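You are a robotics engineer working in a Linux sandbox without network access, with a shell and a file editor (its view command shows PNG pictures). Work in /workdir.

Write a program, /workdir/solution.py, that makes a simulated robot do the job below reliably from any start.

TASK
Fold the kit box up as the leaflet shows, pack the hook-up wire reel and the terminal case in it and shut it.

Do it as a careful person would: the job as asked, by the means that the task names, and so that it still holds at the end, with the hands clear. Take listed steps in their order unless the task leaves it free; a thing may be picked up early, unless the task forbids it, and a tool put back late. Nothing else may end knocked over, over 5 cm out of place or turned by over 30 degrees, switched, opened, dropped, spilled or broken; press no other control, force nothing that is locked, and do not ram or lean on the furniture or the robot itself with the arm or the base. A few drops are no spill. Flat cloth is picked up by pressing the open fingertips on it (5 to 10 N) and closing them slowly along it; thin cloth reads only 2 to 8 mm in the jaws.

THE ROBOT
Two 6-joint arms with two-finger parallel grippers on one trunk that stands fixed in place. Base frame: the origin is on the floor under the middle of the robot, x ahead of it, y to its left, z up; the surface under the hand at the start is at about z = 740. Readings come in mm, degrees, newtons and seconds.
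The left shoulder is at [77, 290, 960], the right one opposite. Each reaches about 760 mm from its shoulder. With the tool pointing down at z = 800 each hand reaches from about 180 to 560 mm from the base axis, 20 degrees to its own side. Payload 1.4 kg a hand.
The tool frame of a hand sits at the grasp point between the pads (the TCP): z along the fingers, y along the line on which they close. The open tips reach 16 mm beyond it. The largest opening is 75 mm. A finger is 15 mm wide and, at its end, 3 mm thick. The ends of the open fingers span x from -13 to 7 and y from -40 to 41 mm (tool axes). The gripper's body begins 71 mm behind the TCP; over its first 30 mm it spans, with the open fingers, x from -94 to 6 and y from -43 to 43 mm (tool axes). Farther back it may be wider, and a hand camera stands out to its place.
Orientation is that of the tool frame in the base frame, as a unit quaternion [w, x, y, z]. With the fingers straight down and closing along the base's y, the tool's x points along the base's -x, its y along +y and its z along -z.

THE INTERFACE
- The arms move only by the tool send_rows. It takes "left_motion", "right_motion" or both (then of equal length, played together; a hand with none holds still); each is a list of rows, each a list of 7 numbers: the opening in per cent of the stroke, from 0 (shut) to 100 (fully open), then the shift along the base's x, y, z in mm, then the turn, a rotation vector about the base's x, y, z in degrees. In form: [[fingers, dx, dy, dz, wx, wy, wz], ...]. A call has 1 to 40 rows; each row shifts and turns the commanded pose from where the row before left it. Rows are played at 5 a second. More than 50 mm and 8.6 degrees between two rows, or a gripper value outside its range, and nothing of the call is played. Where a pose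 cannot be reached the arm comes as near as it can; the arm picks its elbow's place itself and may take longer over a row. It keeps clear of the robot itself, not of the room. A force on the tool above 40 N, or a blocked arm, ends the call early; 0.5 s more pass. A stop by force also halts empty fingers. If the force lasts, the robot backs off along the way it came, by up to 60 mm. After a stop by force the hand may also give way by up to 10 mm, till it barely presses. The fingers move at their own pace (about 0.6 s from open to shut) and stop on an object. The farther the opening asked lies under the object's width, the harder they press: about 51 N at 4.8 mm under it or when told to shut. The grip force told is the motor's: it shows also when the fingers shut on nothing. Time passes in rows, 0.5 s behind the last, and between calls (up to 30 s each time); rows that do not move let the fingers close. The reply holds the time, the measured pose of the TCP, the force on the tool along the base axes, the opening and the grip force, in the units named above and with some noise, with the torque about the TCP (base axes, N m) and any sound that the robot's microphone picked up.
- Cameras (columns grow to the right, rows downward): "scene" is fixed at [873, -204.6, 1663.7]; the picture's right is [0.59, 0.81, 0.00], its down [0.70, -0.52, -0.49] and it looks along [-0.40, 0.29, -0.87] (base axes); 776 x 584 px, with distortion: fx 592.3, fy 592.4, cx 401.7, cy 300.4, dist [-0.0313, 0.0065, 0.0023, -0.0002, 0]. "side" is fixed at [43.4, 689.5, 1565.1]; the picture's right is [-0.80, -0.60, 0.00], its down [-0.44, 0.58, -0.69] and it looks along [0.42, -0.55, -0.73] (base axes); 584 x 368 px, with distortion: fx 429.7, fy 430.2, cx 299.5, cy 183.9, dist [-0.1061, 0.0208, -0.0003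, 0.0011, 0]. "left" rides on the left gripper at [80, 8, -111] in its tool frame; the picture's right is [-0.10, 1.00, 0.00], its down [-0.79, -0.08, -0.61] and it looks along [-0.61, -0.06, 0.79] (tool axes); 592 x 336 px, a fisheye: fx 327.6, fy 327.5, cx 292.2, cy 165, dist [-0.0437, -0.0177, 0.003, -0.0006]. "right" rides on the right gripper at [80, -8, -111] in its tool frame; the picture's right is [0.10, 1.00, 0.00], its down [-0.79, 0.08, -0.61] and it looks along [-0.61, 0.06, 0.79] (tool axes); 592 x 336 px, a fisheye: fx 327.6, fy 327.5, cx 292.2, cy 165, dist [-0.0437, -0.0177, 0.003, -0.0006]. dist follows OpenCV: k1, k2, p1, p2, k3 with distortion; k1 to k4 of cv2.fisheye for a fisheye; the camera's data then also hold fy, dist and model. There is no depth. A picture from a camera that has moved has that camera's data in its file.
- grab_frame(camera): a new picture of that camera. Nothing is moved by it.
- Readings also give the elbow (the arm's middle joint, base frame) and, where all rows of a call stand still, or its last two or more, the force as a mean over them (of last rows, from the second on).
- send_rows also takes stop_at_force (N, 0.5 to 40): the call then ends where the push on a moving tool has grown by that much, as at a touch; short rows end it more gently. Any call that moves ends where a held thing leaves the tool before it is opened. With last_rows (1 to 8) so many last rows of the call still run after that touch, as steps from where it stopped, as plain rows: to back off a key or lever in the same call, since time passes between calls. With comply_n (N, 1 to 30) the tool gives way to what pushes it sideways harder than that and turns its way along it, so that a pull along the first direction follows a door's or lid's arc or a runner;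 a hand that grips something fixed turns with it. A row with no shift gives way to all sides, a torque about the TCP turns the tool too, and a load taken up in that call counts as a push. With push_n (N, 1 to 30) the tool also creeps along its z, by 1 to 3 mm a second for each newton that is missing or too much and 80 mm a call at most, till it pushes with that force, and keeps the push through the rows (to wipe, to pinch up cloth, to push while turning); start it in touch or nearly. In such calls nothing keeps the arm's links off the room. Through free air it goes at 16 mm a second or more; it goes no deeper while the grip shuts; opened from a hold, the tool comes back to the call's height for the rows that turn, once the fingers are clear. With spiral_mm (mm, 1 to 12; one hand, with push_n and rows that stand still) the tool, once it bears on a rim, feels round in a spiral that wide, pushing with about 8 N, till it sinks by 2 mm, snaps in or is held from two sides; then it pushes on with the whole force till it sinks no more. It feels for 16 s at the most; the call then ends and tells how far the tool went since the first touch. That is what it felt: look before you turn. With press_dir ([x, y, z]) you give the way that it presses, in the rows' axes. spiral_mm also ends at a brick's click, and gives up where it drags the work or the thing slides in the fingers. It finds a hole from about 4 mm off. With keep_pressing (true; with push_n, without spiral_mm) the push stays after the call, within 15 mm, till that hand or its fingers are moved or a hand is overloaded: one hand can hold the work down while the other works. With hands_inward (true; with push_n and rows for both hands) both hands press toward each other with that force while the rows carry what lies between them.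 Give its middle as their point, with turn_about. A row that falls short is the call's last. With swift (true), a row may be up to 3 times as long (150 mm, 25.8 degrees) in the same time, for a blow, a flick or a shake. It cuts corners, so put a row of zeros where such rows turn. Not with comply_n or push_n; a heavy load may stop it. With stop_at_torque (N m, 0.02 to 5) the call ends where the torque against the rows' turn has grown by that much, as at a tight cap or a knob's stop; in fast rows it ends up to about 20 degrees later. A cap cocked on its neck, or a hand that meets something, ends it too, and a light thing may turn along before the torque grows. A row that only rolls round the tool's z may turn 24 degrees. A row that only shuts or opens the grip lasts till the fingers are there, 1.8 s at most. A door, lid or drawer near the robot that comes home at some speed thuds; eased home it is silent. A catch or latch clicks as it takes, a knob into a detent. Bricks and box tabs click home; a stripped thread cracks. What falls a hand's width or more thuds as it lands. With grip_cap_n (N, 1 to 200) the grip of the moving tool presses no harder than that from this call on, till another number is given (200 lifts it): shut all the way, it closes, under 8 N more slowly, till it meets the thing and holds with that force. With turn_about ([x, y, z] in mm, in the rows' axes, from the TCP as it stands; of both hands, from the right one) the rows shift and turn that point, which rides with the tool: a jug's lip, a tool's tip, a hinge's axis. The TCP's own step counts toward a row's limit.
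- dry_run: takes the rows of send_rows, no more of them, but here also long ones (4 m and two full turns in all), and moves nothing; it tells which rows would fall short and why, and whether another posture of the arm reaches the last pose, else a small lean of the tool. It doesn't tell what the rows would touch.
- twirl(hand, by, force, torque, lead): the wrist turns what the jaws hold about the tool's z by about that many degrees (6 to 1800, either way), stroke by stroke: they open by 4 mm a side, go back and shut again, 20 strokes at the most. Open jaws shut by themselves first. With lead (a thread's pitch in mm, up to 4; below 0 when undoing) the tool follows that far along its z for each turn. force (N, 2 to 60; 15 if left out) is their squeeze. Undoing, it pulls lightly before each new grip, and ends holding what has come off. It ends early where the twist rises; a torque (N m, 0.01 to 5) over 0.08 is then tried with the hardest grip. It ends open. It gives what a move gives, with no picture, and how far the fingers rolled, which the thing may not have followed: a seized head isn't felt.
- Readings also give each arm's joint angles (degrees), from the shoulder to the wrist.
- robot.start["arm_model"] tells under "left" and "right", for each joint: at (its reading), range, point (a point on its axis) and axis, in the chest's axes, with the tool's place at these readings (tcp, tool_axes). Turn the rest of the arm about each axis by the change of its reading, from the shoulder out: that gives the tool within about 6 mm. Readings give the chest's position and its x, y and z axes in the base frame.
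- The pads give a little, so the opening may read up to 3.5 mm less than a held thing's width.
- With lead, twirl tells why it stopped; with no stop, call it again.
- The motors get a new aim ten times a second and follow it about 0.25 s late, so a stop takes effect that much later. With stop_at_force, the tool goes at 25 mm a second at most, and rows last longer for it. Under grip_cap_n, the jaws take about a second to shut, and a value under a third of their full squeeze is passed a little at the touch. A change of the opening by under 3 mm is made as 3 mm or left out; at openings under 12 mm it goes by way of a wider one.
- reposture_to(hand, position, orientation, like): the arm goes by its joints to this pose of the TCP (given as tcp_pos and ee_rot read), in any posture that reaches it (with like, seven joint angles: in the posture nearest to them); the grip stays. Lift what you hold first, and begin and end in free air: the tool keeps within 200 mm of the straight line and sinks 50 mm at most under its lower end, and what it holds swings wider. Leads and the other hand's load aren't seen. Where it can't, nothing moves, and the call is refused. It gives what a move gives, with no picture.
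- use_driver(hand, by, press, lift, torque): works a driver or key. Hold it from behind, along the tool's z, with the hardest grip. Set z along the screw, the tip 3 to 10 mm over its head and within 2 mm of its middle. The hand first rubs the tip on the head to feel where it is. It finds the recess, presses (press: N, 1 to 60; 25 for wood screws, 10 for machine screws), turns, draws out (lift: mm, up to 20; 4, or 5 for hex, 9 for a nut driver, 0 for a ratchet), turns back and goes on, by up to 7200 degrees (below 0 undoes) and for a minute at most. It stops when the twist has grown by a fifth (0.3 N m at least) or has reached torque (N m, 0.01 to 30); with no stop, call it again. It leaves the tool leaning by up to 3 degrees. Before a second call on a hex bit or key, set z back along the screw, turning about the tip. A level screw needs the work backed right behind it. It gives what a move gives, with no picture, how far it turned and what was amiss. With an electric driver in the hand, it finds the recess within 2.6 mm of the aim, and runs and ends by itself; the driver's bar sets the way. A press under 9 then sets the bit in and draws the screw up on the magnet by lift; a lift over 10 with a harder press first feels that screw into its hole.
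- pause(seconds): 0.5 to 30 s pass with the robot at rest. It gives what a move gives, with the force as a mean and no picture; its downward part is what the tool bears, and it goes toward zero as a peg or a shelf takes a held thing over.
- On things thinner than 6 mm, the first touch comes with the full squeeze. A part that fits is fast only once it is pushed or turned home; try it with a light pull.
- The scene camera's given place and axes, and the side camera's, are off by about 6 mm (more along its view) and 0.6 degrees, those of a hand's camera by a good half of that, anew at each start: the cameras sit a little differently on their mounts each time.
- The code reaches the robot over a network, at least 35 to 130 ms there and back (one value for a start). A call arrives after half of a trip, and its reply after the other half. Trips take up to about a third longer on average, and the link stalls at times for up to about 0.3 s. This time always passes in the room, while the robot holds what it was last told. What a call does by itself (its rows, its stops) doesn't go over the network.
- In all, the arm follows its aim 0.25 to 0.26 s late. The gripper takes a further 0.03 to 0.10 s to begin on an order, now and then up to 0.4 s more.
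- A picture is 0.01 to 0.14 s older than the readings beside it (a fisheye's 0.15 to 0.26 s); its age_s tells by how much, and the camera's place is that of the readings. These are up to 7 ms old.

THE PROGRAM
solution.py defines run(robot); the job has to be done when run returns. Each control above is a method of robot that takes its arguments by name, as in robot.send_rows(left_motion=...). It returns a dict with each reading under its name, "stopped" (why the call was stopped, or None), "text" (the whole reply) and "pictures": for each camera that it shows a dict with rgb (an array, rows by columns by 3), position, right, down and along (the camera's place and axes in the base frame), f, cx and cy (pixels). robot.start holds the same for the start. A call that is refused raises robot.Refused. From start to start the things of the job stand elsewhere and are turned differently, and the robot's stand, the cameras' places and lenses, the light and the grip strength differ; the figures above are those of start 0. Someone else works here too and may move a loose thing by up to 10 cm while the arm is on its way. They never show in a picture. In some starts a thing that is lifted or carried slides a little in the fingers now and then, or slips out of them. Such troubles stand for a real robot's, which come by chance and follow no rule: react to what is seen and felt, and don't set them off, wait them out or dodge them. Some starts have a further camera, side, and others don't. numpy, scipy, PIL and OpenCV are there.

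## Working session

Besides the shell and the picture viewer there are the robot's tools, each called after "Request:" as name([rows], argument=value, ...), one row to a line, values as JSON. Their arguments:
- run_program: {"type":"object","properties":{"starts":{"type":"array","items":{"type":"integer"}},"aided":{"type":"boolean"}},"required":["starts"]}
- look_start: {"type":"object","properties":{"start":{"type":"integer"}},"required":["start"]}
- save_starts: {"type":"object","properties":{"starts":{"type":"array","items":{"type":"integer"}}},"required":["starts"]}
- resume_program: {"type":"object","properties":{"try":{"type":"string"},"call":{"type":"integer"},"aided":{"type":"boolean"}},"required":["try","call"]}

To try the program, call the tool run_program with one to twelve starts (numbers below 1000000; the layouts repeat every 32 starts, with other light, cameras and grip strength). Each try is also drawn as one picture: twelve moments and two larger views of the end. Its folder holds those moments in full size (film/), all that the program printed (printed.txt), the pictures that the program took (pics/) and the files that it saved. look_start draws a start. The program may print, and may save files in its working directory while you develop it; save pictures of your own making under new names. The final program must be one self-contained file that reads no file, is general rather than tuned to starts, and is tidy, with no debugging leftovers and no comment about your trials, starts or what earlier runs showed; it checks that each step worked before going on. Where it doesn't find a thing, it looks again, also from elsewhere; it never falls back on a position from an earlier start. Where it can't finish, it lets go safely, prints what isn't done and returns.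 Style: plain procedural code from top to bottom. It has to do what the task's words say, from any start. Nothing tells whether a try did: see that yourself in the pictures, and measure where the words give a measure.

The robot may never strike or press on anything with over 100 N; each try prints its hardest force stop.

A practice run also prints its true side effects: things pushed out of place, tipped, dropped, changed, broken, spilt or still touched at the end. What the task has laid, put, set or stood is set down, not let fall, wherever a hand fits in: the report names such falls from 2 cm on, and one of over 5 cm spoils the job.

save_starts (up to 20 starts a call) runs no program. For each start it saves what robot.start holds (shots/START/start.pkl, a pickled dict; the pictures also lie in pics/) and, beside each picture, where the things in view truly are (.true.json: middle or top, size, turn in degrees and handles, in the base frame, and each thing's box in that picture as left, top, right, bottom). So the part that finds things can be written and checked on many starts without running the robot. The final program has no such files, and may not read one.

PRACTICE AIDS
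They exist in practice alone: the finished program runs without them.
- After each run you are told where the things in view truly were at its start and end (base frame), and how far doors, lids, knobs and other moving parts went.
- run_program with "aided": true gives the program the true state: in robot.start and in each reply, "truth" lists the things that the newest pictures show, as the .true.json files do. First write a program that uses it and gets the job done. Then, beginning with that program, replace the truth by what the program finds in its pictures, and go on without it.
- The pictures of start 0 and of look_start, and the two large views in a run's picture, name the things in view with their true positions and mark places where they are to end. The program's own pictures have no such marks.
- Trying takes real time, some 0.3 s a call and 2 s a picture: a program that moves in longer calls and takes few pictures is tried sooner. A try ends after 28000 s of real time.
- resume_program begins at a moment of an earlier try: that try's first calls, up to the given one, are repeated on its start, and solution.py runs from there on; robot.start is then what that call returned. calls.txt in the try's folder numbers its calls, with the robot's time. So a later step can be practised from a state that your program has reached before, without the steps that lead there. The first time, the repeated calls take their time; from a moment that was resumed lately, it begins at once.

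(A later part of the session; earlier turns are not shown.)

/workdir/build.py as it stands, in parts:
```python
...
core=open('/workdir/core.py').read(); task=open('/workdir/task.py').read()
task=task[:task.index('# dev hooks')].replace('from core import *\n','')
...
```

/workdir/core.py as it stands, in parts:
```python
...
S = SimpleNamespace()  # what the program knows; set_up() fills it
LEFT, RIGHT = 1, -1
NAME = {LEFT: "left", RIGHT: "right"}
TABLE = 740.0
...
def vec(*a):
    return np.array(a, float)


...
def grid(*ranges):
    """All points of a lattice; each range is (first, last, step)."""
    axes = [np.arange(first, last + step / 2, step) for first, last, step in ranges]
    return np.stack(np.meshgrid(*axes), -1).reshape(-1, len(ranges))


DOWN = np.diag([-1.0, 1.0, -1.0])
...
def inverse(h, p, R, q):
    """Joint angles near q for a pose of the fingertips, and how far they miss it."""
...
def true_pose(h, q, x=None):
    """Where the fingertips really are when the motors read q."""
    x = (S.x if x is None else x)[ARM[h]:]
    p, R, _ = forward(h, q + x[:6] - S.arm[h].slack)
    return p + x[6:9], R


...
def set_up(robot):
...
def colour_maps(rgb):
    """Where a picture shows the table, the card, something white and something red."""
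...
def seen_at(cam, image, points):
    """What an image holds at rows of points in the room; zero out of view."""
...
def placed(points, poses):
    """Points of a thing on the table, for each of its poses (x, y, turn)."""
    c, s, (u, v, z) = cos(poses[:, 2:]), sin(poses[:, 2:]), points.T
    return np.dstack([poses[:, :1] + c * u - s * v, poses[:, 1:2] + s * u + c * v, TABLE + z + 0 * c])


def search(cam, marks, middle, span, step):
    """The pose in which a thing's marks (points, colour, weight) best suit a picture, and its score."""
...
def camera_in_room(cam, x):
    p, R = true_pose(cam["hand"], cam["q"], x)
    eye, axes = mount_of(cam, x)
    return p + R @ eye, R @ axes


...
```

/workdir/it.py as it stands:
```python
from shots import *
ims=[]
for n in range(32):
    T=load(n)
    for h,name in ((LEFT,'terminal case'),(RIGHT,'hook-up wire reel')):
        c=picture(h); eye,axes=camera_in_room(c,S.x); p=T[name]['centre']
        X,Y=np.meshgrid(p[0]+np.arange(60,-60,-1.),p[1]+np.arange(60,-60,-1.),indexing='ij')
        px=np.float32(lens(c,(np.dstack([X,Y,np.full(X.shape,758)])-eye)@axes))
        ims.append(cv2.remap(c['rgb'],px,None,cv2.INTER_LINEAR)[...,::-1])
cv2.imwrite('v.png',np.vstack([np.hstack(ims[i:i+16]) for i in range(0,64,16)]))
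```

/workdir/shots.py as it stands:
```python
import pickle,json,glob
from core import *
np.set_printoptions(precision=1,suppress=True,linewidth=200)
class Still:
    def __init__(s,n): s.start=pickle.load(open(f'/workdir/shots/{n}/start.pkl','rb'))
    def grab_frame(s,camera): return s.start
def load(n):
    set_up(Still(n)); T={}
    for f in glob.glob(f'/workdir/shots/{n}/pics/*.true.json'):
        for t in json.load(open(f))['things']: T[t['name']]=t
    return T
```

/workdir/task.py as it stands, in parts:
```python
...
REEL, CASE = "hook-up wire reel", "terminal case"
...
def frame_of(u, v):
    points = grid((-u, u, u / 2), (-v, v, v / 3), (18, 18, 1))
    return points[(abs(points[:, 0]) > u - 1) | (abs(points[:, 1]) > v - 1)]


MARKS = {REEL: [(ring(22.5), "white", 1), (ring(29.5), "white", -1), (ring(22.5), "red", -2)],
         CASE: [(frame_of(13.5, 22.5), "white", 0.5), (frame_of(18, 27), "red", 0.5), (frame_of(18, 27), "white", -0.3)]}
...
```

```bash
cd /workdir && cat dev.py stub.py; cat study.py | head -80
```

```text
"""dev harness: logging, checkpoints, truth"""
import pickle,os,sys,time,traceback,copy
import numpy as np, cv2
import core
from core import *
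np.set_printoptions(precision=1,suppress=True,linewidth=250)
D=SimpleNamespace(n=0,truth={},tn={},cams=[],t0=time.time())
def say(*a):
    with open('out.txt','a') as f: print(*a,file=f)
class Proxy:
    def __init__(s,r): s.r=r; s.start=r.start; s.Refused=r.Refused
    def __getattr__(s,k):
        f=getattr(s.r,k)
        def g(**kw):
            r=f(**kw); D.n+=1
            for t in r.get('truth',[]) if k=='grab_frame' else []: D.truth[t['name']]=t; D.tn[t['name']]=D.n
            if k=='grab_frame' and 'heard' in r['text']: say(f'[{D.n}] !! in grab_frame',re.findall('heard.*',r['text']))
            if k!='grab_frame':
                extra=[l[:260] for l in r['text'].split('\n') if not l.startswith(('time','left_','right_','chest','left joints','right joints','stops so far'))]
                if extra: say(f'[{D.n}] !!',extra)
            return r
        return g
def short(p): return ''.join(w[0] for w in p.split())
def tangles(since=0):
    return {n[8:]:t['now'] for n,t in D.truth.items() if 'now' in t and D.tn[n]>=since}
def tbox():
    b=D.truth['kit box']; return np.array([*b['centre'][:2],b['yaw']+90])
def truth(*cams,tag=''):
    n0=D.n+1
    keep(core.heard(S.robot.grab_frame(camera='scene'))['pictures']['scene'],tag)
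    b=D.truth.get('kit box',{})
    T={short(k):v for k,v in sorted(tangles(n0).items())}; T['box']=(*b.get('centre'),b.get('yaw',0)+90,b.get('tilt'))
    say(f'      T',' '.join(f'{k}={v}' for k,v in T.items() if np.abs(np.subtract(v,D.said.get(k,0))).max()>0.7)); D.said.update({k:v for k,v in T.items() if np.abs(np.subtract(v,D.said.get(k,0))).max()>0.7})
def keep(cam,tag):
    c={k:v for k,v in cam.items() if k not in('soft','rgb','table','card','white','red')}
    D.cams.append(dict(n=D.n,tag=tag,cam=c,x=S.x.copy(),P=S.P.copy(),slack={h:a.slack.copy() for h,a in S.arm.items()},ang=tangles(D.n),truth={k:v for k,v in D.truth.items() if D.tn[k]==D.n},reply={k:v for k,v in S.reply.items() if k not in('pictures','truth','text','arm_model')}))
def show(tag,*hs):
    o=f'[{D.n}] {tag}'; c,B=box_frame()
    for h in hs:
        p,R=true_pose(h,read_joints(h))
        o+=f' {NAME[h][0]}: tip{B.T@(p-c)} lag{lag(h)} F{B.T@np.array(S.reply[NAME[h]+"_contact_force"])} w{width_of(h)}'
    say(o)
def use_truth(box=False):
    for p,a in tangles().items(): expect(p,a,0.5)
def checkpoint(name):
    st={k:v for k,v in vars(S).items() if k not in('robot','reply')}
    st['reply']={k:v for k,v in S.reply.items() if k not in('pictures','truth')}
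    pickle.dump((D.n,st,D.truth,D.tn),open(f'ck_{name}.pkl','wb')); say(f'== checkpoint {name} call {D.n} t={S.reply["time"]} cpu={time.process_time():.0f}')
def job_names(job): return [f.__name__+''.join({1:'L',-1:'R'}.get(a,str(a)[-4:]) if i==0 else {1:'b',-1:'f'}.get(a,'') for i,a in enumerate(args)) for _,_,f,*args in job]
def run_steps(robot,job,resume=None,stop=None):
    import task
    robot=Proxy(robot); names=job_names(job); first=0
    if resume is None and robot.start['time']>1:
        import glob
        for f in sorted(glob.glob('/workdir/runs/0[6-9]*/ck_*.pkl')+glob.glob('/workdir/runs/1*/ck_*.pkl'),key=os.path.getmtime):
            n,st=pickle.load(open(f,'rb'))[:2]
            if abs(st['reply']['time']-robot.start['time'])<0.8 and max(np.abs(np.subtract(st['reply'][k],robot.start[k])).max() for k in('left_tcp_pos','right_tcp_pos'))<1: resume=(f.split('/')[-2],f.split('/')[-1][3:-4])
        say('resumed',resume)
    if resume:
        run,name=resume[:2]; D.n,st,D.truth,D.tn=pickle.load(open(f'/workdir/runs/{run}/ck_{name}.pkl','rb')); vars(S).update(st); S.robot=robot
        for k,v in dict(clicks=0,aloft=0,again=0,unsure=None).items(): vars(S).setdefault(k,v)
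        first=names.index(resume[2]) if len(resume)>2 else names.index(name)+1
    else:
        set_up(robot)
        for t in robot.start.get('truth',[]): D.truth[t['name']]=t; D.tn[t['name']]=0
    try:
        for name,step in list(zip(names,job))[first:]:
            task.attempt(*step); checkpoint(name)
            if name==stop: break
    except Exception as e:
        say("FAILED",repr(e),[f"{f.name}:{f.lineno}" for f in traceback.extract_tb(e.__traceback__)][1:])
        if isinstance(e,GiveUp):
            try: task.withdraw()
            except Setback as e: say('withdraw failed',e)
    D.said.clear(); truth('scene')
    pickle.dump((D.cams,S.arm),open('cams.pkl','wb'))
def draw(cam,eye,axes,angles,s=2):
    im=cv2.resize(cam['rgb'][...,::-1],None,fx=s,fy=s,interpolation=cv2.INTER_CUBIC)
    for p in edges_in_view(cam,eye,axes,angles).px: cv2.circle(im,tuple(np.int32((p+.5)*s*16-8)),18,(0,0,255),-1,shift=4)
    return im
def hook(task):
    """logs every look; with D.fix the true crease angles replace the seen ones"""
    def lk(h,*a,**kw):
        x0,P0=S.x.copy(),S.P.copy()
        try: cam=core.look(h,*a,**kw)
        finally: keep(D.last,'look'); D.cams[-1].update(x0=x0,P0=P0)
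        T=tangles(D.n); sd=np.sqrt(np.diag(S.P))[FOLD]
        o=' '.join(f'{short(p)}={fold(p):.0f}~{sd[k]:.0f}/{T.get(p,"?")}' for k,p in enumerate(PARTS) if sd[k]>0.6 or abs(fold(p)-T.get(p,fold(p)))>1 or np.sqrt(np.diag(P0))[FOLD][k]>2)
        say(f'[{D.n}]   look {NAME[h][0]} {cam["matched"]}/{cam["expected"]} off{share_off_box(cam):.2f} box',S.x[BOX],'err',S.x[BOX]-tbox() if D.tn.get('kit box')==D.n else '',o)
        if D.fix:
            for p,a in T.items():
                if abs(fold(p)-a)>1: expect(p,a,0.5)
        return cam
    def probe(tag): show(tag,*[h for h in NAME if S.arm[h].wrench[2]>-13 and true_pose(h,S.arm[h].q)[0][2]<920]); truth('scene',tag=tag)
    def pic(h):
        cam=core.picture(h); keep(cam,'pic'); say('      items',[(D.truth[k]['centre'],D.truth[k]['yaw']+90,D.truth[k]['tilt']) for k in (task.REEL,task.CASE) if D.tn.get(k)==D.n]); return cam
    def setback(e): say(f'[{D.n}] SETBACK',e,[f'{f.name}:{f.lineno}' for f in traceback.extract_tb(e.__traceback__)][1:]); truth('scene',tag='setback')
    task.setback=setback; task.picture=pic; task.look=lk; task.probe=probe; task.note=lambda t,*h: show('  '+t,*h)
_picture=core.picture
def _pic(h):
    D.last=_picture(h); return D.last
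core.picture=_pic
D.fix=False; D.strict=True; D.said={}
import sys; sys.path.insert(0,'/workdir')
from dev import *
import task
hook(task)
def run(robot):
    run_steps(robot,task.JOB)
"""offline: nominal pipeline at a bench -> reach, gaps, hand clouds"""
import sys,pickle,traceback
import core,task,clear,shots
from core import *
np.set_printoptions(precision=0,suppress=True,linewidth=200)
class Fake:
    start=pickle.load(open('/workdir/shots/0/start.pkl','rb'))
    def send_rows(s,**kw): return s.start
    pause=reposture_to=send_rows
rows0=core.row_to; G=SimpleNamespace(lines=len(sys.argv)>3,aside=None)
def where(): return ([0]+[f.lineno for f in traceback.extract_stack() if f.filename.endswith("task.py")])[-1]
def rows(h,*a):
    try: r=rows0(h,*a)
    except Setback:
        G.bad.add((G.step,NAME[h][0],where())); return np.zeros(7)
    q,miss=inverse(h,*S.arm[h].sent,S.arm[h].q); G.cm[h]=q
    if miss>2: G.bad.add((G.step,NAME[h][0],'cmd',where()))
    G.log.append((G.step+(f":{where()}" if G.lines else ""),h,dict(G.cm),{k:(S.arm[k].q.copy(),S.arm[k].width) for k in NAME},np.r_[S.x[30:]])); return r
rj0=core.read_joints; core.row_to=rows; core.read_joints=lambda h: S.arm[h].q if hasattr(S.arm[h],"q") else rj0(h)
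task.look=task.picture=lambda *a,**k: None; task.find_fingertips=lambda c: True; task.check=lambda *a: None
task.width_of=lambda h: 6; task.lag=lambda h: np.zeros(3); task.view_box0=task.view_box
task.seek_item=lambda name,cams,mid,*a: vec(*mid)
from dev import job_names
Fake.start['text']='heard: click'
def simulate(n,first='survey',last=None):
    T=shots.load(n); set_up(Fake()); b=T['kit box']; S.x[BOX]=*b['centre'][:2],b['yaw']+90
    P=grid((450,760,10),(-380,220,10),(TABLE,TABLE,1)); L=(P-[*STANDS[n][:2],TABLE])@rz(STANDS[n][2]); S.clutter=P[(L[:,0]>0)&(L[:,1]>0)]
    S.item={k:vec(*T[k]['centre'][:2],(T[k]['yaw']+90)*(k==task.CASE)) for k in (task.REEL,task.CASE)}
    G.bad=set(); G.log=[]; G.cm={h:S.arm[h].q for h in NAME}; G.step='park'
    move({h:[task.park(h)] for h in NAME}); G.log=[]
    names=job_names(task.JOB)
    for G.step,(_,_,f,*args) in list(zip(names,task.JOB))[names.index(first):names.index(last)+1 if last else None]:
        if G.step!='map_table': f(*args)
        if G.step=='clear_itemcase': G.aside=list(S.item.values())
    return G
def report(G,every=6):
    out={}
    for step,h,cm,tr,x in G.log[::every]:
        C={k:clear.cloud(k,cm[k],tr[k][1]) for k in NAME}; c=C[h]
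        d=np.hypot(np.maximum(c[:,0]-150,0),np.maximum(c[:,2]-850,0))-c[:,3]+20*(c[:,4]>=2)
        m=np.minimum(cm[h]-S.arm[h].range[:,0],S.arm[h].range[:,1]-cm[h])
        P=joint_frames(h,cm[h])[2]; ext=np.linalg.norm(P[3]-P[1])
        new=[clear.gap(C[1],C[-1])[0],round(d.min()),(round(m.min()),NAME[h][0],int(m.argmin())+1),(-round(ext),NAME[h][0])]
        out[step]=[min(a,b) for a,b in zip(out.get(step,new),new)]
    return out
STANDS=pickle.load(open('stands.pkl','rb')); STANDS.update({5:vec(650,265,3),14:vec(755,190,16),24:vec(615,230,16),27:vec(650,150,8),28:vec(500,170,10)})
def stand_gap(P,st):
    L=(P[:,:3]-[*st[:2],TABLE])@rz(st[2]); d,s,z=L.T
    face=-d*cos(30.7)+z*sin(30.7); back=(d-175)*0.995+z*0.1
    return np.hypot(np.maximum(-s,0),np.hypot(np.maximum(np.maximum(face,back),0),np.maximum(z-252,0)))+np.minimum(0,np.maximum(np.maximum(face,back),np.maximum(-s,z-252)))-P[:,3]
def clouds(G,every=5,hand=LEFT):
    out={}
    for step,h,cm,tr,x in G.log[::every]:
        c=clear.cloud(hand,*tr[hand])[::3,:4]; Rs,ts=panel_frames(x[3:])
        B=np.vstack([np.c_[p[3],np.zeros(len(p[3]))]@Rs[k].T+ts[k] for k,p in enumerate(PANELS.values())])@rz(x[2]).T+[*x[:2],TABLE]
        out.setdefault(step,[]).append(np.r_[c,np.c_[B,np.zeros(len(B))]])
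    return {k:np.vstack(v) for k,v in out.items()}
if __name__=='__main__':
    for n in eval(sys.argv[1]):
        G=simulate(n,last=sys.argv[2] if len(sys.argv)>2 else None); o=[]
        R=report(G,7); C=clouds(G); CR=clouds(G,5,RIGHT)
        for k,P in C.items():
            g,pl,lim,ext=R.get(k,(99,99,(99,),(0,))); st=stand_gap(P,STANDS[n]).min()
            bad=[f'gap{g}']*(g<38)+[f'plat{pl}']*(pl<45)+[f'lim{lim}']*(lim[0]<12)+[f'ext{ext}']*(ext[0]<-495)+[f'stand{st:.0f}']*int(st<15)
            if k.split(':')[0] not in('survey','clear_itemreel','clear_itemcase','packreel','packcase','shut_lid','finish') and G.aside:
                Q=np.r_[P,CR[k]]
                d=min((np.hypot(np.maximum(np.linalg.norm(Q[:,:2]-p[:2],axis=1)-33,0),np.maximum(Q[:,2]-758,0))-Q[:,3]).min() for p in G.aside)
                bad+=[f'item{d:.0f}']*int(d<15)
            if bad: o.append(k+':'+','.join(bad))
        print(n,task.bench(345)[1],task.bench(440)[1],sorted(G.bad),*o,flush=True)
```

```bash
cd /workdir && cat > t17.py <<'E'
"""item scores in the lookout pictures of runs (uncalibrated cameras)"""
import sys,json,glob,os
import core,task
from core import *
np.set_printoptions(precision=0,suppress=True,linewidth=200)
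core.camera_in_room=lambda cam,x:(np.array(cam['position']),np.array([cam['right'],cam['down'],cam['along']]).T)
def load(f,tint):
    cam=json.load(open(f[:-4]+'.json')); cam['rgb']=cv2.imread(f)[...,::-1]; h='left' in f
    cam['soft']=cv2.GaussianBlur(cam['rgb'].astype(np.float32),(0,0),0.7)
    if h not in tint:
        colours = seen_at(cam, cam["soft"], grid((260, 700, 10), (-400, 400, 10), (TABLE, TABLE, 1))[None])[0]
        colours = colours[(colours.max(1) > 70) & (colours.max(1) < 250)]
        warm = colours[:, 0] / colours[:, 2]
        table = np.median(colours[warm <= np.percentile(warm, 35)], 0)
        tint[h] = np.float32(vec(0.8, 1, 1.11) * table[1] / table)
    cam['soft']*=tint[h]; cam.update(colour_maps(cam['soft'])); return cam
S.x=None
def scores(run):
    fs=sorted(f for f in glob.glob(f'runs/{run}/pics/*.png') if f.endswith(('left.png','right.png')))[2:]
    tint={}; cams=[load(f,tint) for f in fs[:19]]
    for name in (task.REEL,task.CASE):
        o=[]
        for f,cam in list(zip(fs,cams))[13:17]:
            p,s=search(cam,task.MARKS[name],vec(390,0,0),(180,520,90*(name==task.CASE)),(4,4,12)); o.append(f'{os.path.basename(f)[:5]} {p[:2]} {s:.2f}')
        print(run,name[-4:],' | '.join(o),flush=True)
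if __name__=='__main__':
    for r in sys.argv[1:]: scores(r)
E
nproc; for i in $(seq 1000 1011); do echo 076_start$i; done | xargs -P 4 -n 1 python3 t17.py | sort
```

```text
2
076_start1000 case 029_r [400. 269.] 0.38 | 032_l [ 560. -482.] 0.47 | 033_r [393. 200.] 0.41 | 036_l [396. 168.] 0.66
076_start1000 reel 029_r [414. 276.] 0.31 | 032_l [388. 159.] 0.30 | 033_r [ 386. -329.] 0.87 | 036_l [ 326. -326.] 0.66
076_start1001 case 029_r [418. 372.] 0.40 | 032_l [ 575. -377.] 0.44 | 033_r [ 575. -393.] 0.48 | 036_l [ 575. -371.] 0.50
076_start1001 reel 029_r [ 381. -106.] 1.00 | 032_l [ 395. -109.] 0.67 | 033_r [ 395. -122.] 0.90 | 036_l [ 387. -108.] 0.80
076_start1002 case 029_r [317. 464.] 0.44 | 033_l [303. 372.] 0.85 | 034_r [ 566. -355.] 0.50 | 036_l [297. 359.] 0.57
076_start1002 reel 029_r [324. 482.] 0.31 | 033_l [ 276. -161.] 0.49 | 034_r [ 297. -125.] 0.91 | 036_l [ 272. -156.] 0.72
076_start1003 case 029_r [298. 226.] 0.38 | 032_l [294. 285.] 0.78 | 033_r [ 455. -507.] 0.50 | 036_l [311. 274.] 0.72
076_start1003 reel 029_r [441. 326.] 0.34 | 032_l [550. 362.] 0.34 | 033_r [ 303. -247.] 0.91 | 036_l [ 301. -240.] 0.86
076_start1004 case 029_r [394. 240.] 0.63 | 032_l [394. 240.] 0.70 | 033_r [393. 228.] 0.34 | 036_l [ 571. -525.] 0.50
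076_start1004 reel 029_r [575. 220.] 0.33 | 032_l [403. 236.] 0.40 | 033_r [ 389. -272.] 0.90 | 036_l [ 399. -275.] 0.59
076_start1005 case 029_r [382. 240.] 0.50 | 032_l [438. 240.] 0.72 | 033_r [347. 241.] 0.37 | 036_l [423. 212.] 0.60
076_start1005 reel 029_r [541. 258.] 0.42 | 032_l [ 419. -285.] 0.47 | 033_r [ 374. -220.] 0.93 | 036_l [ 414. -313.] 0.39
076_start1006 case 029_r [374. 383.] 0.42 | 032_l [345. 284.] 0.75 | 033_r [211.  -1.] 0.32 | 036_l [329. 292.] 0.62
076_start1006 reel 029_r [ 385. -136.] 0.53 | 032_l [ 420. -133.] 0.69 | 033_r [ 427. -156.] 0.54 | 036_l [ 403. -125.] 0.87
076_start1007 case 029_r [387. 227.] 0.66 | 032_l [368. 201.] 0.51 | 033_r [407. 192.] 0.37 | 036_l [377. 197.] 0.66
076_start1007 reel 029_r [390. 249.] 0.29 | 032_l [378. 196.] 0.33 | 033_r [ 376. -234.] 0.90 | 036_l [ 365. -215.] 0.85
076_start1008 case 030_r [362. 524.] 0.28 | 033_l [322. 360.] 0.80 | 034_r [ 575. -371.] 0.50 | 037_l [318. 364.] 0.63
076_start1008 reel 030_r [310. -52.] 0.33 | 033_l [310. -94.] 0.70 | 034_r [343. -68.] 0.61 | 037_l [303. -81.] 0.88
076_start1009 case 029_r [361. 198.] 0.45 | 032_l [356. 196.] 0.74 | 033_r [357. 164.] 0.42 | 036_l [371. 185.] 0.71
076_start1009 reel 029_r [370. 204.] 0.37 | 032_l [546. 180.] 0.42 | 033_r [ 379. -248.] 0.93 | 036_l [ 360. -260.] 0.59
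076_start1010 case 029_r [310. 156.] 0.45 | 032_l [318. 174.] 0.73 | 033_r [282. 165.] 0.37 | 036_l [306. 179.] 0.63
076_start1010 reel 029_r [323. 159.] 0.45 | 032_l [503. 364.] 0.38 | 033_r [ 294. -290.] 0.91 | 036_l [ 292. -294.] 0.73
076_start1011 case 029_r [286. 197.] 0.61 | 032_l [306. 200.] 0.70 | 033_r [ 490. -524.] 0.50 | 036_l [298. 193.] 0.65
076_start1011 reel 029_r [493. 154.] 0.38 | 032_l [447. 522.] 0.43 | 033_r [ 314. -268.] 0.86 | 036_l [ 338. -280.] 0.60
```

```bash
cd /workdir && grep -l "MARKS\|seek_item" t*.py it.py; cat t2.py | head -40; ls runs | sed 's/_start.*//' | uniq -c | tail -22
```

```text
t17.py
task.py
import pickle,sys,glob,json
from dev import *
from PIL import Image
def load(run):
    cams,arm=pickle.load(open(f'runs/{run}/cams.pkl','rb')); S.arm=arm
    ck=sorted(glob.glob(f'runs/{run}/ck_*.pkl'))[0]; S.tint=pickle.load(open(ck,'rb'))[1]['tint']
    return cams
def pics(run): return sorted(glob.glob(f'runs/{run}/pics/*.png'))
def restore(run,c):
    cam=dict(c['cam']); name=NAME.get(cam['hand'],'scene')
    for f in pics(run):
        if f.endswith(name+'.png'):
            j=json.load(open(f[:-4]+'.json'))
            if np.allclose(j['position'],cam['position'],atol=0.06) and abs(int(f.split('/')[-1].split('_')[0])-c['n'])<=getattr(S,'tol',1000):
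                cam['rgb']=np.array(Image.open(f).convert('RGB')); cam['file']=f
    cam['soft']=cv2.GaussianBlur(cam['rgb'].astype(np.float32),(0,0),0.7)*S.tint[name]; cam.update(colour_maps(cam['soft']))
    for h in NAME: S.arm[h].slack=c['slack'][h]
    return cam
if __name__=='__main__':
    run=sys.argv[1]; ims=[]
    for c in load(run):
        if c['tag']!='look': continue
        cam=restore(run,c); S.x,S.P=c['x0'].copy(),c['P0'].copy()
        x,P,m,e=fit_box(cam,WIDE,1,S.x[BOX]); k=PARTS.index('lid')
        print(c['n'],cam['file'][-14:],len(m),len(e),'lid',(m==k).sum(),(e==k).sum(),' '.join(f'{short(p)}={x[FOLD][PARTS.index(p)]:.0f}~{np.sqrt(np.diag(P))[FOLD][PARTS.index(p)]:.0f}/{c["ang"].get(p)}' for p in PARTS[10:]),x[BOX])
        ims.append(draw(cam,*cam['fitted'],x[FOLD],1))
    cv2.imwrite('v.png',np.vstack([np.hstack(ims[i:i+2]) for i in range(0,len(ims)-1,2)]))
      1 055
      1 056
      1 057
      1 058
      6 059
      1 060
      4 061
      1 062
      1 063
      1 064
      6 065
     12 066
      1 067
      1 068
      1 069
      1 070
      1 071
     12 072
     12 073
      1 074
      1 075
     12 076
```

```bash
cd /workdir && cat > t18.py <<'E'
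"""dataset of item pictures with truth -> items.pkl"""
import pickle,glob,json,os,sys
import core,task
from core import *
out=[]
for run in sorted(glob.glob('runs/066_*')+glob.glob('runs/07[23]_*')):
    if not os.path.exists(run+'/cams.pkl'): continue
    cams,S.arm=pickle.load(open(run+'/cams.pkl','rb'))
    files={f:json.load(open(f[:-4]+'.json')) for f in sorted(glob.glob(run+'/pics/*.png')) if f.endswith(('left.png','right.png'))}
    tint={}; last={}; n=0
    for c in cams:
        cam=c['cam']
        if 'hand' not in cam: continue
        h=cam['hand']
        fs=[f for f,j in files.items() if f.endswith(NAME[h]+'.png') and np.allclose(j['position'],cam['position'],atol=0.06)]
        if not fs: continue
        f=min(fs,key=lambda f:abs(int(os.path.basename(f).split('_')[0])-c['n']))
        for k in NAME: S.arm[k].slack=c['slack'][k]
        S.x=c['x']
        if h not in tint:
            soft=cv2.GaussianBlur(cv2.imread(f)[...,::-1].astype(np.float32),(0,0),0.7)
            colours = seen_at(cam, soft, grid((260, 700, 10), (-400, 400, 10), (TABLE, TABLE, 1))[None])[0]
            colours = colours[(colours.max(1) > 70) & (colours.max(1) < 250)]
            warm = colours[:, 0] / colours[:, 2]
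            table = np.median(colours[warm <= np.percentile(warm, 35)], 0)
            tint[h] = np.float32(vec(0.8, 1, 1.11) * table[1] / table)
        for k in (task.REEL,task.CASE):
            if k in c['truth']: last[k]=c['truth'][k]
        if c['tag']=='pic':
            eye,axes=camera_in_room(cam,S.x)
            out.append(dict(run=run,f=f,tint=tint[h],eye=eye,axes=axes,cam={k:cam[k] for k in('f','fy','cx','cy','dist','hand')},truth={k:(*t['centre'],t['yaw']+90,k in c['truth']) for k,t in last.items()},z=true_pose(h,cam['q'])[0][2])); n+=1
    print(run,n,end='; ')
pickle.dump(out,open('items.pkl','wb')); print(len(out))
E
python3 t18.py
```

```text
Traceback (most recent call last):
  File "/workdir/t18.py", line 15, in <module>
    fs=[f for f,j in files.items() if f.endswith(NAME[h]+'.png') and np.allclose(j['position'],cam['position'],atol=0.06)]
                                                 ~~~~^^^
KeyError: None
```

```bash
cd /workdir && sed -i "s/if 'hand' not in cam: continue/if cam.get('hand') not in NAME: continue/" t18.py && python3 t18.py
```

```text
runs/066_start36 26; runs/066_start40 24; runs/066_start41 45; runs/066_start42 20; runs/066_start43 20; runs/066_start44 26; runs/066_start45 24; runs/066_start46 24; runs/066_start47 24; runs/066_start48 20; runs/066_start49 24; runs/066_start50 20; runs/072_start41 20; runs/072_start51 24; runs/072_start52 24; runs/072_start53 20; runs/072_start54 21; runs/072_start55 24; runs/072_start56 24; runs/072_start57 20; runs/072_start58 24; runs/072_start59 24; runs/072_start60 30; runs/072_start61 20; runs/073_start32 24; runs/073_start37 20; runs/073_start41 24; runs/073_start43 16; runs/073_start45 24; runs/073_start50 20; runs/073_start51 20; runs/073_start53 20; runs/073_start57 24; runs/073_start58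 24; runs/073_start62 27; runs/073_start63 20; 835
```

```bash
cd /workdir && cat > t19.py <<'E'
import pickle,sys
import core,task
from core import *
from task import frame_of,ring,REEL,CASE
np.set_printoptions(precision=2,suppress=True,linewidth=200)
core.camera_in_room=lambda cam,x:(cam['eye'],cam['axes']); S.x=None
def cam_of(d):
    cam=dict(d['cam'],eye=d['eye'],axes=d['axes']); soft=cv2.GaussianBlur(cv2.imread(d['f'])[...,::-1].astype(np.float32),(0,0),0.7)*d['tint']
    cam.update(colour_maps(soft)); return cam
TERMS=[(frame_of(13.5,22.5),'white'),(frame_of(18,27),'red'),(frame_of(18,27),'white'),(frame_of(7,14),'red'),(frame_of(7,14),'white'),(frame_of(7,14),'table')]
W=np.array([[.5,.5,-.3,0,0,0],[.5,.5,-.3,-.5,0,0],[.5,.8,-.4,-.8,0,0],[.4,.8,-.4,-.6,.1,-.4],[.5,1,-.5,-1,0,-.5]])
def terms(cam,poses): return np.concatenate([np.stack([seen_at(cam,cam[c],placed(p,some)).mean(1) for p,c in TERMS],1) for some in np.array_split(poses,len(poses)//5000+1)])
if __name__=='__main__':
    D=pickle.load(open('items.pkl','rb')); runs=sorted({d['run'] for d in D})[int(sys.argv[1])::2]
    for run in runs:
        T,F=[],[]
        for d in [d for d in D if d['run']==run][:4]:
            cam=cam_of(d); t=[e for e in D if e['run']==run][3]['truth'][CASE]
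            poses=vec(390,0,0)+grid((-180,180,5),(-520,520,5),(-90,75,15)); sc=terms(cam,poses)@W.T
            far=np.linalg.norm(poses[:,:2]-t[:2],axis=1)>45
            F.append(sc[far].max(0)); T.append((terms(cam,vec(*t[:2],t[3])+grid((-20,20,2),(-20,20,2),(-12,12,4)))@W.T).max(0))
        print(run[5:],np.round(t[:2]),'true',np.max(T,0),'2nd',np.sort(T,0)[-2],'false',np.max(F,0),flush=True)
E
(python3 t19.py 0 > /tmp/a0 & python3 t19.py 1 > /tmp/a1; wait); sort /tmp/a0 /tmp/a1
```

```text
066_start36 [416. 273.] true [0.5  0.5  0.61 0.64 0.68] 2nd [0.38 0.38 0.44 0.47 0.46] false [0.5  0.38 0.43 0.47 0.47]
066_start40 [393. 171.] true [0.53 0.53 0.68 0.72 0.78] 2nd [0.52 0.52 0.65 0.68 0.73] false [0.5  0.43 0.5  0.54 0.56]
066_start41 [397. 383.] true [0.57 0.57 0.75 0.77 0.86] 2nd [0.47 0.47 0.57 0.61 0.64] false [0.5  0.39 0.46 0.49 0.5 ]
066_start42 [299. 383.] true [0.74 0.74 0.95 0.97 1.08] 2nd [0.48 0.48 0.59 0.62 0.65] false [0.5  0.41 0.51 0.56 0.64]
066_start43 [296. 277.] true [0.83 0.83 1.09 1.11 1.26] 2nd [0.72 0.72 0.9  0.91 1.02] false [0.5  0.31 0.4  0.36 0.4 ]
066_start44 [394. 233.] true [0.69 0.69 0.92 0.96 1.07] 2nd [0.48 0.48 0.62 0.67 0.72] false [0.5  0.3  0.39 0.32 0.39]
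066_start45 [405. 258.] true [0.52 0.52 0.63 0.65 0.69] 2nd [0.18 0.18 0.19 0.19 0.19] false [0.44 0.44 0.53 0.56 0.57]
066_start46 [351. 279.] true [0.79 0.79 1.02 1.03 1.16] 2nd [0.38 0.37 0.38 0.39 0.37] false [0.5  0.31 0.33 0.37 0.36]
066_start47 [379. 193.] true [0.65 0.65 0.83 0.85 0.94] 2nd [0.6  0.6  0.79 0.82 0.92] false [0.5  0.33 0.37 0.39 0.4 ]
066_start48 [327. 367.] true [0.8  0.8  1.05 1.07 1.22] 2nd [0.59 0.59 0.72 0.73 0.79] false [0.5  0.41 0.5  0.53 0.54]
066_start49 [358. 195.] true [0.75 0.75 0.97 1.   1.12] 2nd [0.71 0.71 0.94 0.98 1.1 ] false [0.5  0.34 0.4  0.32 0.4 ]
066_start50 [326. 179.] true [0.74 0.74 0.96 0.98 1.1 ] 2nd [0.73 0.73 0.94 0.97 1.08] false [0.5  0.32 0.4  0.45 0.45]
072_start41 [397. 383.] true [0.57 0.57 0.75 0.77 0.86] 2nd [0.49 0.49 0.59 0.62 0.65] false [0.5  0.39 0.46 0.5  0.5 ]
072_start51 [303. 196.] true [0.76 0.76 0.98 1.   1.12] 2nd [0.7  0.7  0.89 0.91 1.01] false [0.5  0.32 0.4  0.33 0.38]
072_start52 [364. 194.] true [0.68 0.68 0.83 0.85 0.93] 2nd [0.64 0.64 0.82 0.83 0.93] false [0.5  0.3  0.36 0.29 0.31]
072_start53 [310. 181.] true [0.77 0.77 1.02 1.05 1.18] 2nd [0.5  0.5  0.62 0.65 0.69] false [0.5  0.41 0.45 0.47 0.46]
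072_start54 [343. 294.] true [0.8  0.8  1.05 1.07 1.21] 2nd [0.68 0.68 0.86 0.87 0.97] false [0.5  0.32 0.33 0.41 0.4 ]
072_start55 [441. 265.] true [0.69 0.69 0.88 0.89 0.99] 2nd [0.4  0.4  0.46 0.49 0.5 ] false [0.5  0.33 0.31 0.32 0.38]
072_start56 [301. 315.] true [0.85 0.85 1.11 1.13 1.28] 2nd [0.69 0.69 0.84 0.85 0.94] false [0.5  0.32 0.34 0.45 0.42]
072_start57 [386. 272.] true [0.74 0.74 0.97 1.   1.12] 2nd [0.63 0.63 0.77 0.79 0.87] false [0.5  0.35 0.35 0.36 0.4 ]
072_start58 [302. 286.] true [0.81 0.81 1.05 1.07 1.22] 2nd [0.63 0.63 0.74 0.75 0.82] false [0.5  0.31 0.43 0.4  0.4 ]
072_start59 [382. 205.] true [0.55 0.55 0.71 0.75 0.84] 2nd [0.54 0.54 0.71 0.72 0.81] false [0.5  0.31 0.38 0.42 0.37]
072_start60 [391. 222.] true [0.63 0.63 0.8  0.82 0.9 ] 2nd [0.51 0.51 0.63 0.63 0.7 ] false [0.5  0.31 0.32 0.3  0.24]
072_start61 [302. 286.] true [0.82 0.82 1.08 1.1  1.25] 2nd [0.65 0.65 0.81 0.82 0.9 ] false [0.5  0.31 0.46 0.52 0.58]
073_start32 [378. 189.] true [0.63 0.63 0.79 0.81 0.9 ] 2nd [0.62 0.62 0.79 0.78 0.89] false [0.47 0.39 0.46 0.5  0.5 ]
073_start37 [318. 270.] true [0.78 0.78 1.05 1.08 1.22] 2nd [0.65 0.65 0.87 0.91 1.01] false [0.5  0.31 0.4  0.4  0.38]
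073_start41 [397. 383.] true [0.59 0.59 0.77 0.8  0.89] 2nd [0.49 0.49 0.58 0.61 0.63] false [0.5  0.38 0.46 0.49 0.49]
073_start43 [296. 277.] true [0.8  0.8  1.04 1.07 1.21] 2nd [0.71 0.71 0.9  0.91 1.01] false [0.5  0.31 0.39 0.37 0.4 ]
073_start45 [405. 258.] true [0.53 0.53 0.64 0.66 0.7 ] 2nd [0.16 0.16 0.16 0.15 0.16] false [0.45 0.45 0.55 0.59 0.61]
073_start50 [326. 179.] true [0.72 0.72 0.94 0.96 1.08] 2nd [0.72 0.72 0.94 0.96 1.07] false [0.5  0.32 0.41 0.46 0.47]
073_start51 [303. 196.] true [0.78 0.78 1.   1.02 1.15] 2nd [0.7  0.7  0.89 0.91 1.01] false [0.5  0.32 0.4  0.33 0.38]
073_start53 [310. 181.] true [0.77 0.77 1.02 1.04 1.18] 2nd [0.54 0.54 0.67 0.7  0.74] false [0.5  0.41 0.45 0.47 0.47]
073_start57 [386. 272.] true [0.74 0.74 0.96 0.99 1.12] 2nd [0.63 0.63 0.78 0.8  0.87] false [0.5  0.35 0.35 0.37 0.4 ]
073_start58 [302. 286.] true [0.81 0.81 1.05 1.07 1.21] 2nd [0.61 0.61 0.72 0.73 0.78] false [0.5  0.31 0.43 0.41 0.4 ]
073_start62 [292. 307.] true [0.78 0.78 1.03 1.06 1.2 ] 2nd [0.61 0.61 0.78 0.82 0.9 ] false [0.5  0.31 0.41 0.41 0.4 ]
073_start63 [311. 224.] true [0.75 0.75 1.   1.03 1.16] 2nd [0.65 0.65 0.82 0.84 0.93] false [0.5  0.31 0.41 0.37 0.44]
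```

```bash
cd /workdir && cat > t20.py <<'E'
import pickle,core,task
from core import *
class F: start=pickle.load(open('shots/0/start.pkl','rb'))
set_up(F())
for z in (900,930,950,980):
    o=[]
    for r in range(280,460,10):
        q,miss=inverse(LEFT,vec(77+r,290,z),DOWN,S.arm[LEFT].q); m=np.minimum(q-S.arm[LEFT].range[:,0],S.arm[LEFT].range[:,1]-q)
        o.append(f'{r}:{miss:.0f}/{m.min():.0f}(j{m.argmin()+1})')
    print(z,*o)
for p in ((280,300,930),(260,130,980),(370,400,950),(400,130,980),(370,270,930),(340,130,950),(250,420,930)):
    q,miss=inverse(LEFT,vec(*p),DOWN,S.arm[LEFT].q); print(p,q.round(),miss.round(),np.minimum(q-S.arm[LEFT].range[:,0],S.arm[LEFT].range[:,1]-q).round())
E
python3 t20.py
```

```text
900 280:0/25(j4) 290:0/24(j4) 300:0/23(j4) 310:0/22(j4) 320:0/21(j4) 330:0/20(j4) 340:0/19(j4) 350:0/18(j4) 360:0/17(j4) 370:0/15(j4) 380:0/13(j4) 390:0/11(j4) 400:0/9(j4) 410:0/6(j4) 420:0/3(j4) 430:0/-2(j4) 440:9/-9(j4) 450:15/-5(j4)
930 280:0/18(j4) 290:0/18(j4) 300:0/17(j4) 310:0/16(j4) 320:0/15(j4) 330:0/14(j4) 340:0/13(j4) 350:0/11(j4) 360:0/10(j4) 370:0/8(j4) 380:0/6(j4) 390:0/4(j4) 400:0/1(j4) 410:0/-2(j4) 420:0/-9(j4) 430:13/-14(j4) 440:18/-10(j4) 450:28/-10(j4)
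950 280:0/14(j4) 290:0/13(j4) 300:0/12(j4) 310:0/11(j4) 320:0/10(j4) 330:0/9(j4) 340:0/8(j4) 350:0/7(j4) 360:0/5(j4) 370:0/3(j4) 380:0/1(j4) 390:0/-2(j4) 400:0/-5(j4) 410:0/-11(j4) 420:13/-16(j4) 430:19/-13(j4) 440:28/-13(j4) 450:37/-12(j4)
980 280:0/7(j4) 290:0/6(j4) 300:0/5(j4) 310:0/4(j4) 320:0/3(j4) 330:0/2(j4) 340:0/1(j4) 350:0/-1(j4) 360:0/-3(j4) 370:0/-5(j4) 380:0/-9(j4) 390:0/-13(j4) 400:4/-11(j4) 410:17/-17(j4) 420:26/-17(j4) 430:35/-17(j4) 440:44/-17(j4) 450:52/-16(j4)
(280, 300, 930) [  0.  -1. 114.  68.  90.   0.] 0.0 [148.  87.  61.  20.  88. 118.]
(260, 130, 980) [35.  6. 95. 79. 90. 35.] 0.0 [138.  94.  80.   9.  88.  83.]
(370, 400, 950) [-16.  21.  82.  76.  90. -16.] 0.0 [132.  97.  80.  12.  88. 102.]
(400, 130, 980) [24. 36. 53. 91. 90. 24.] 0.0 [149.  82.  51.  -3.  88.  94.]
(370, 270, 930) [ 5. 19. 91. 71. 90.  5.] 0.0 [153.  99.  84.  17.  88. 113.]
(340, 130, 950) [28. 21. 83. 76. 90. 28.] 0.0 [145.  97.  81.  12.  88.  90.]
(250, 420, 930) [-27.  -1. 114.  68.  90. -27.] 0.0 [121.  87.  61.  20.  88.  91.]
```

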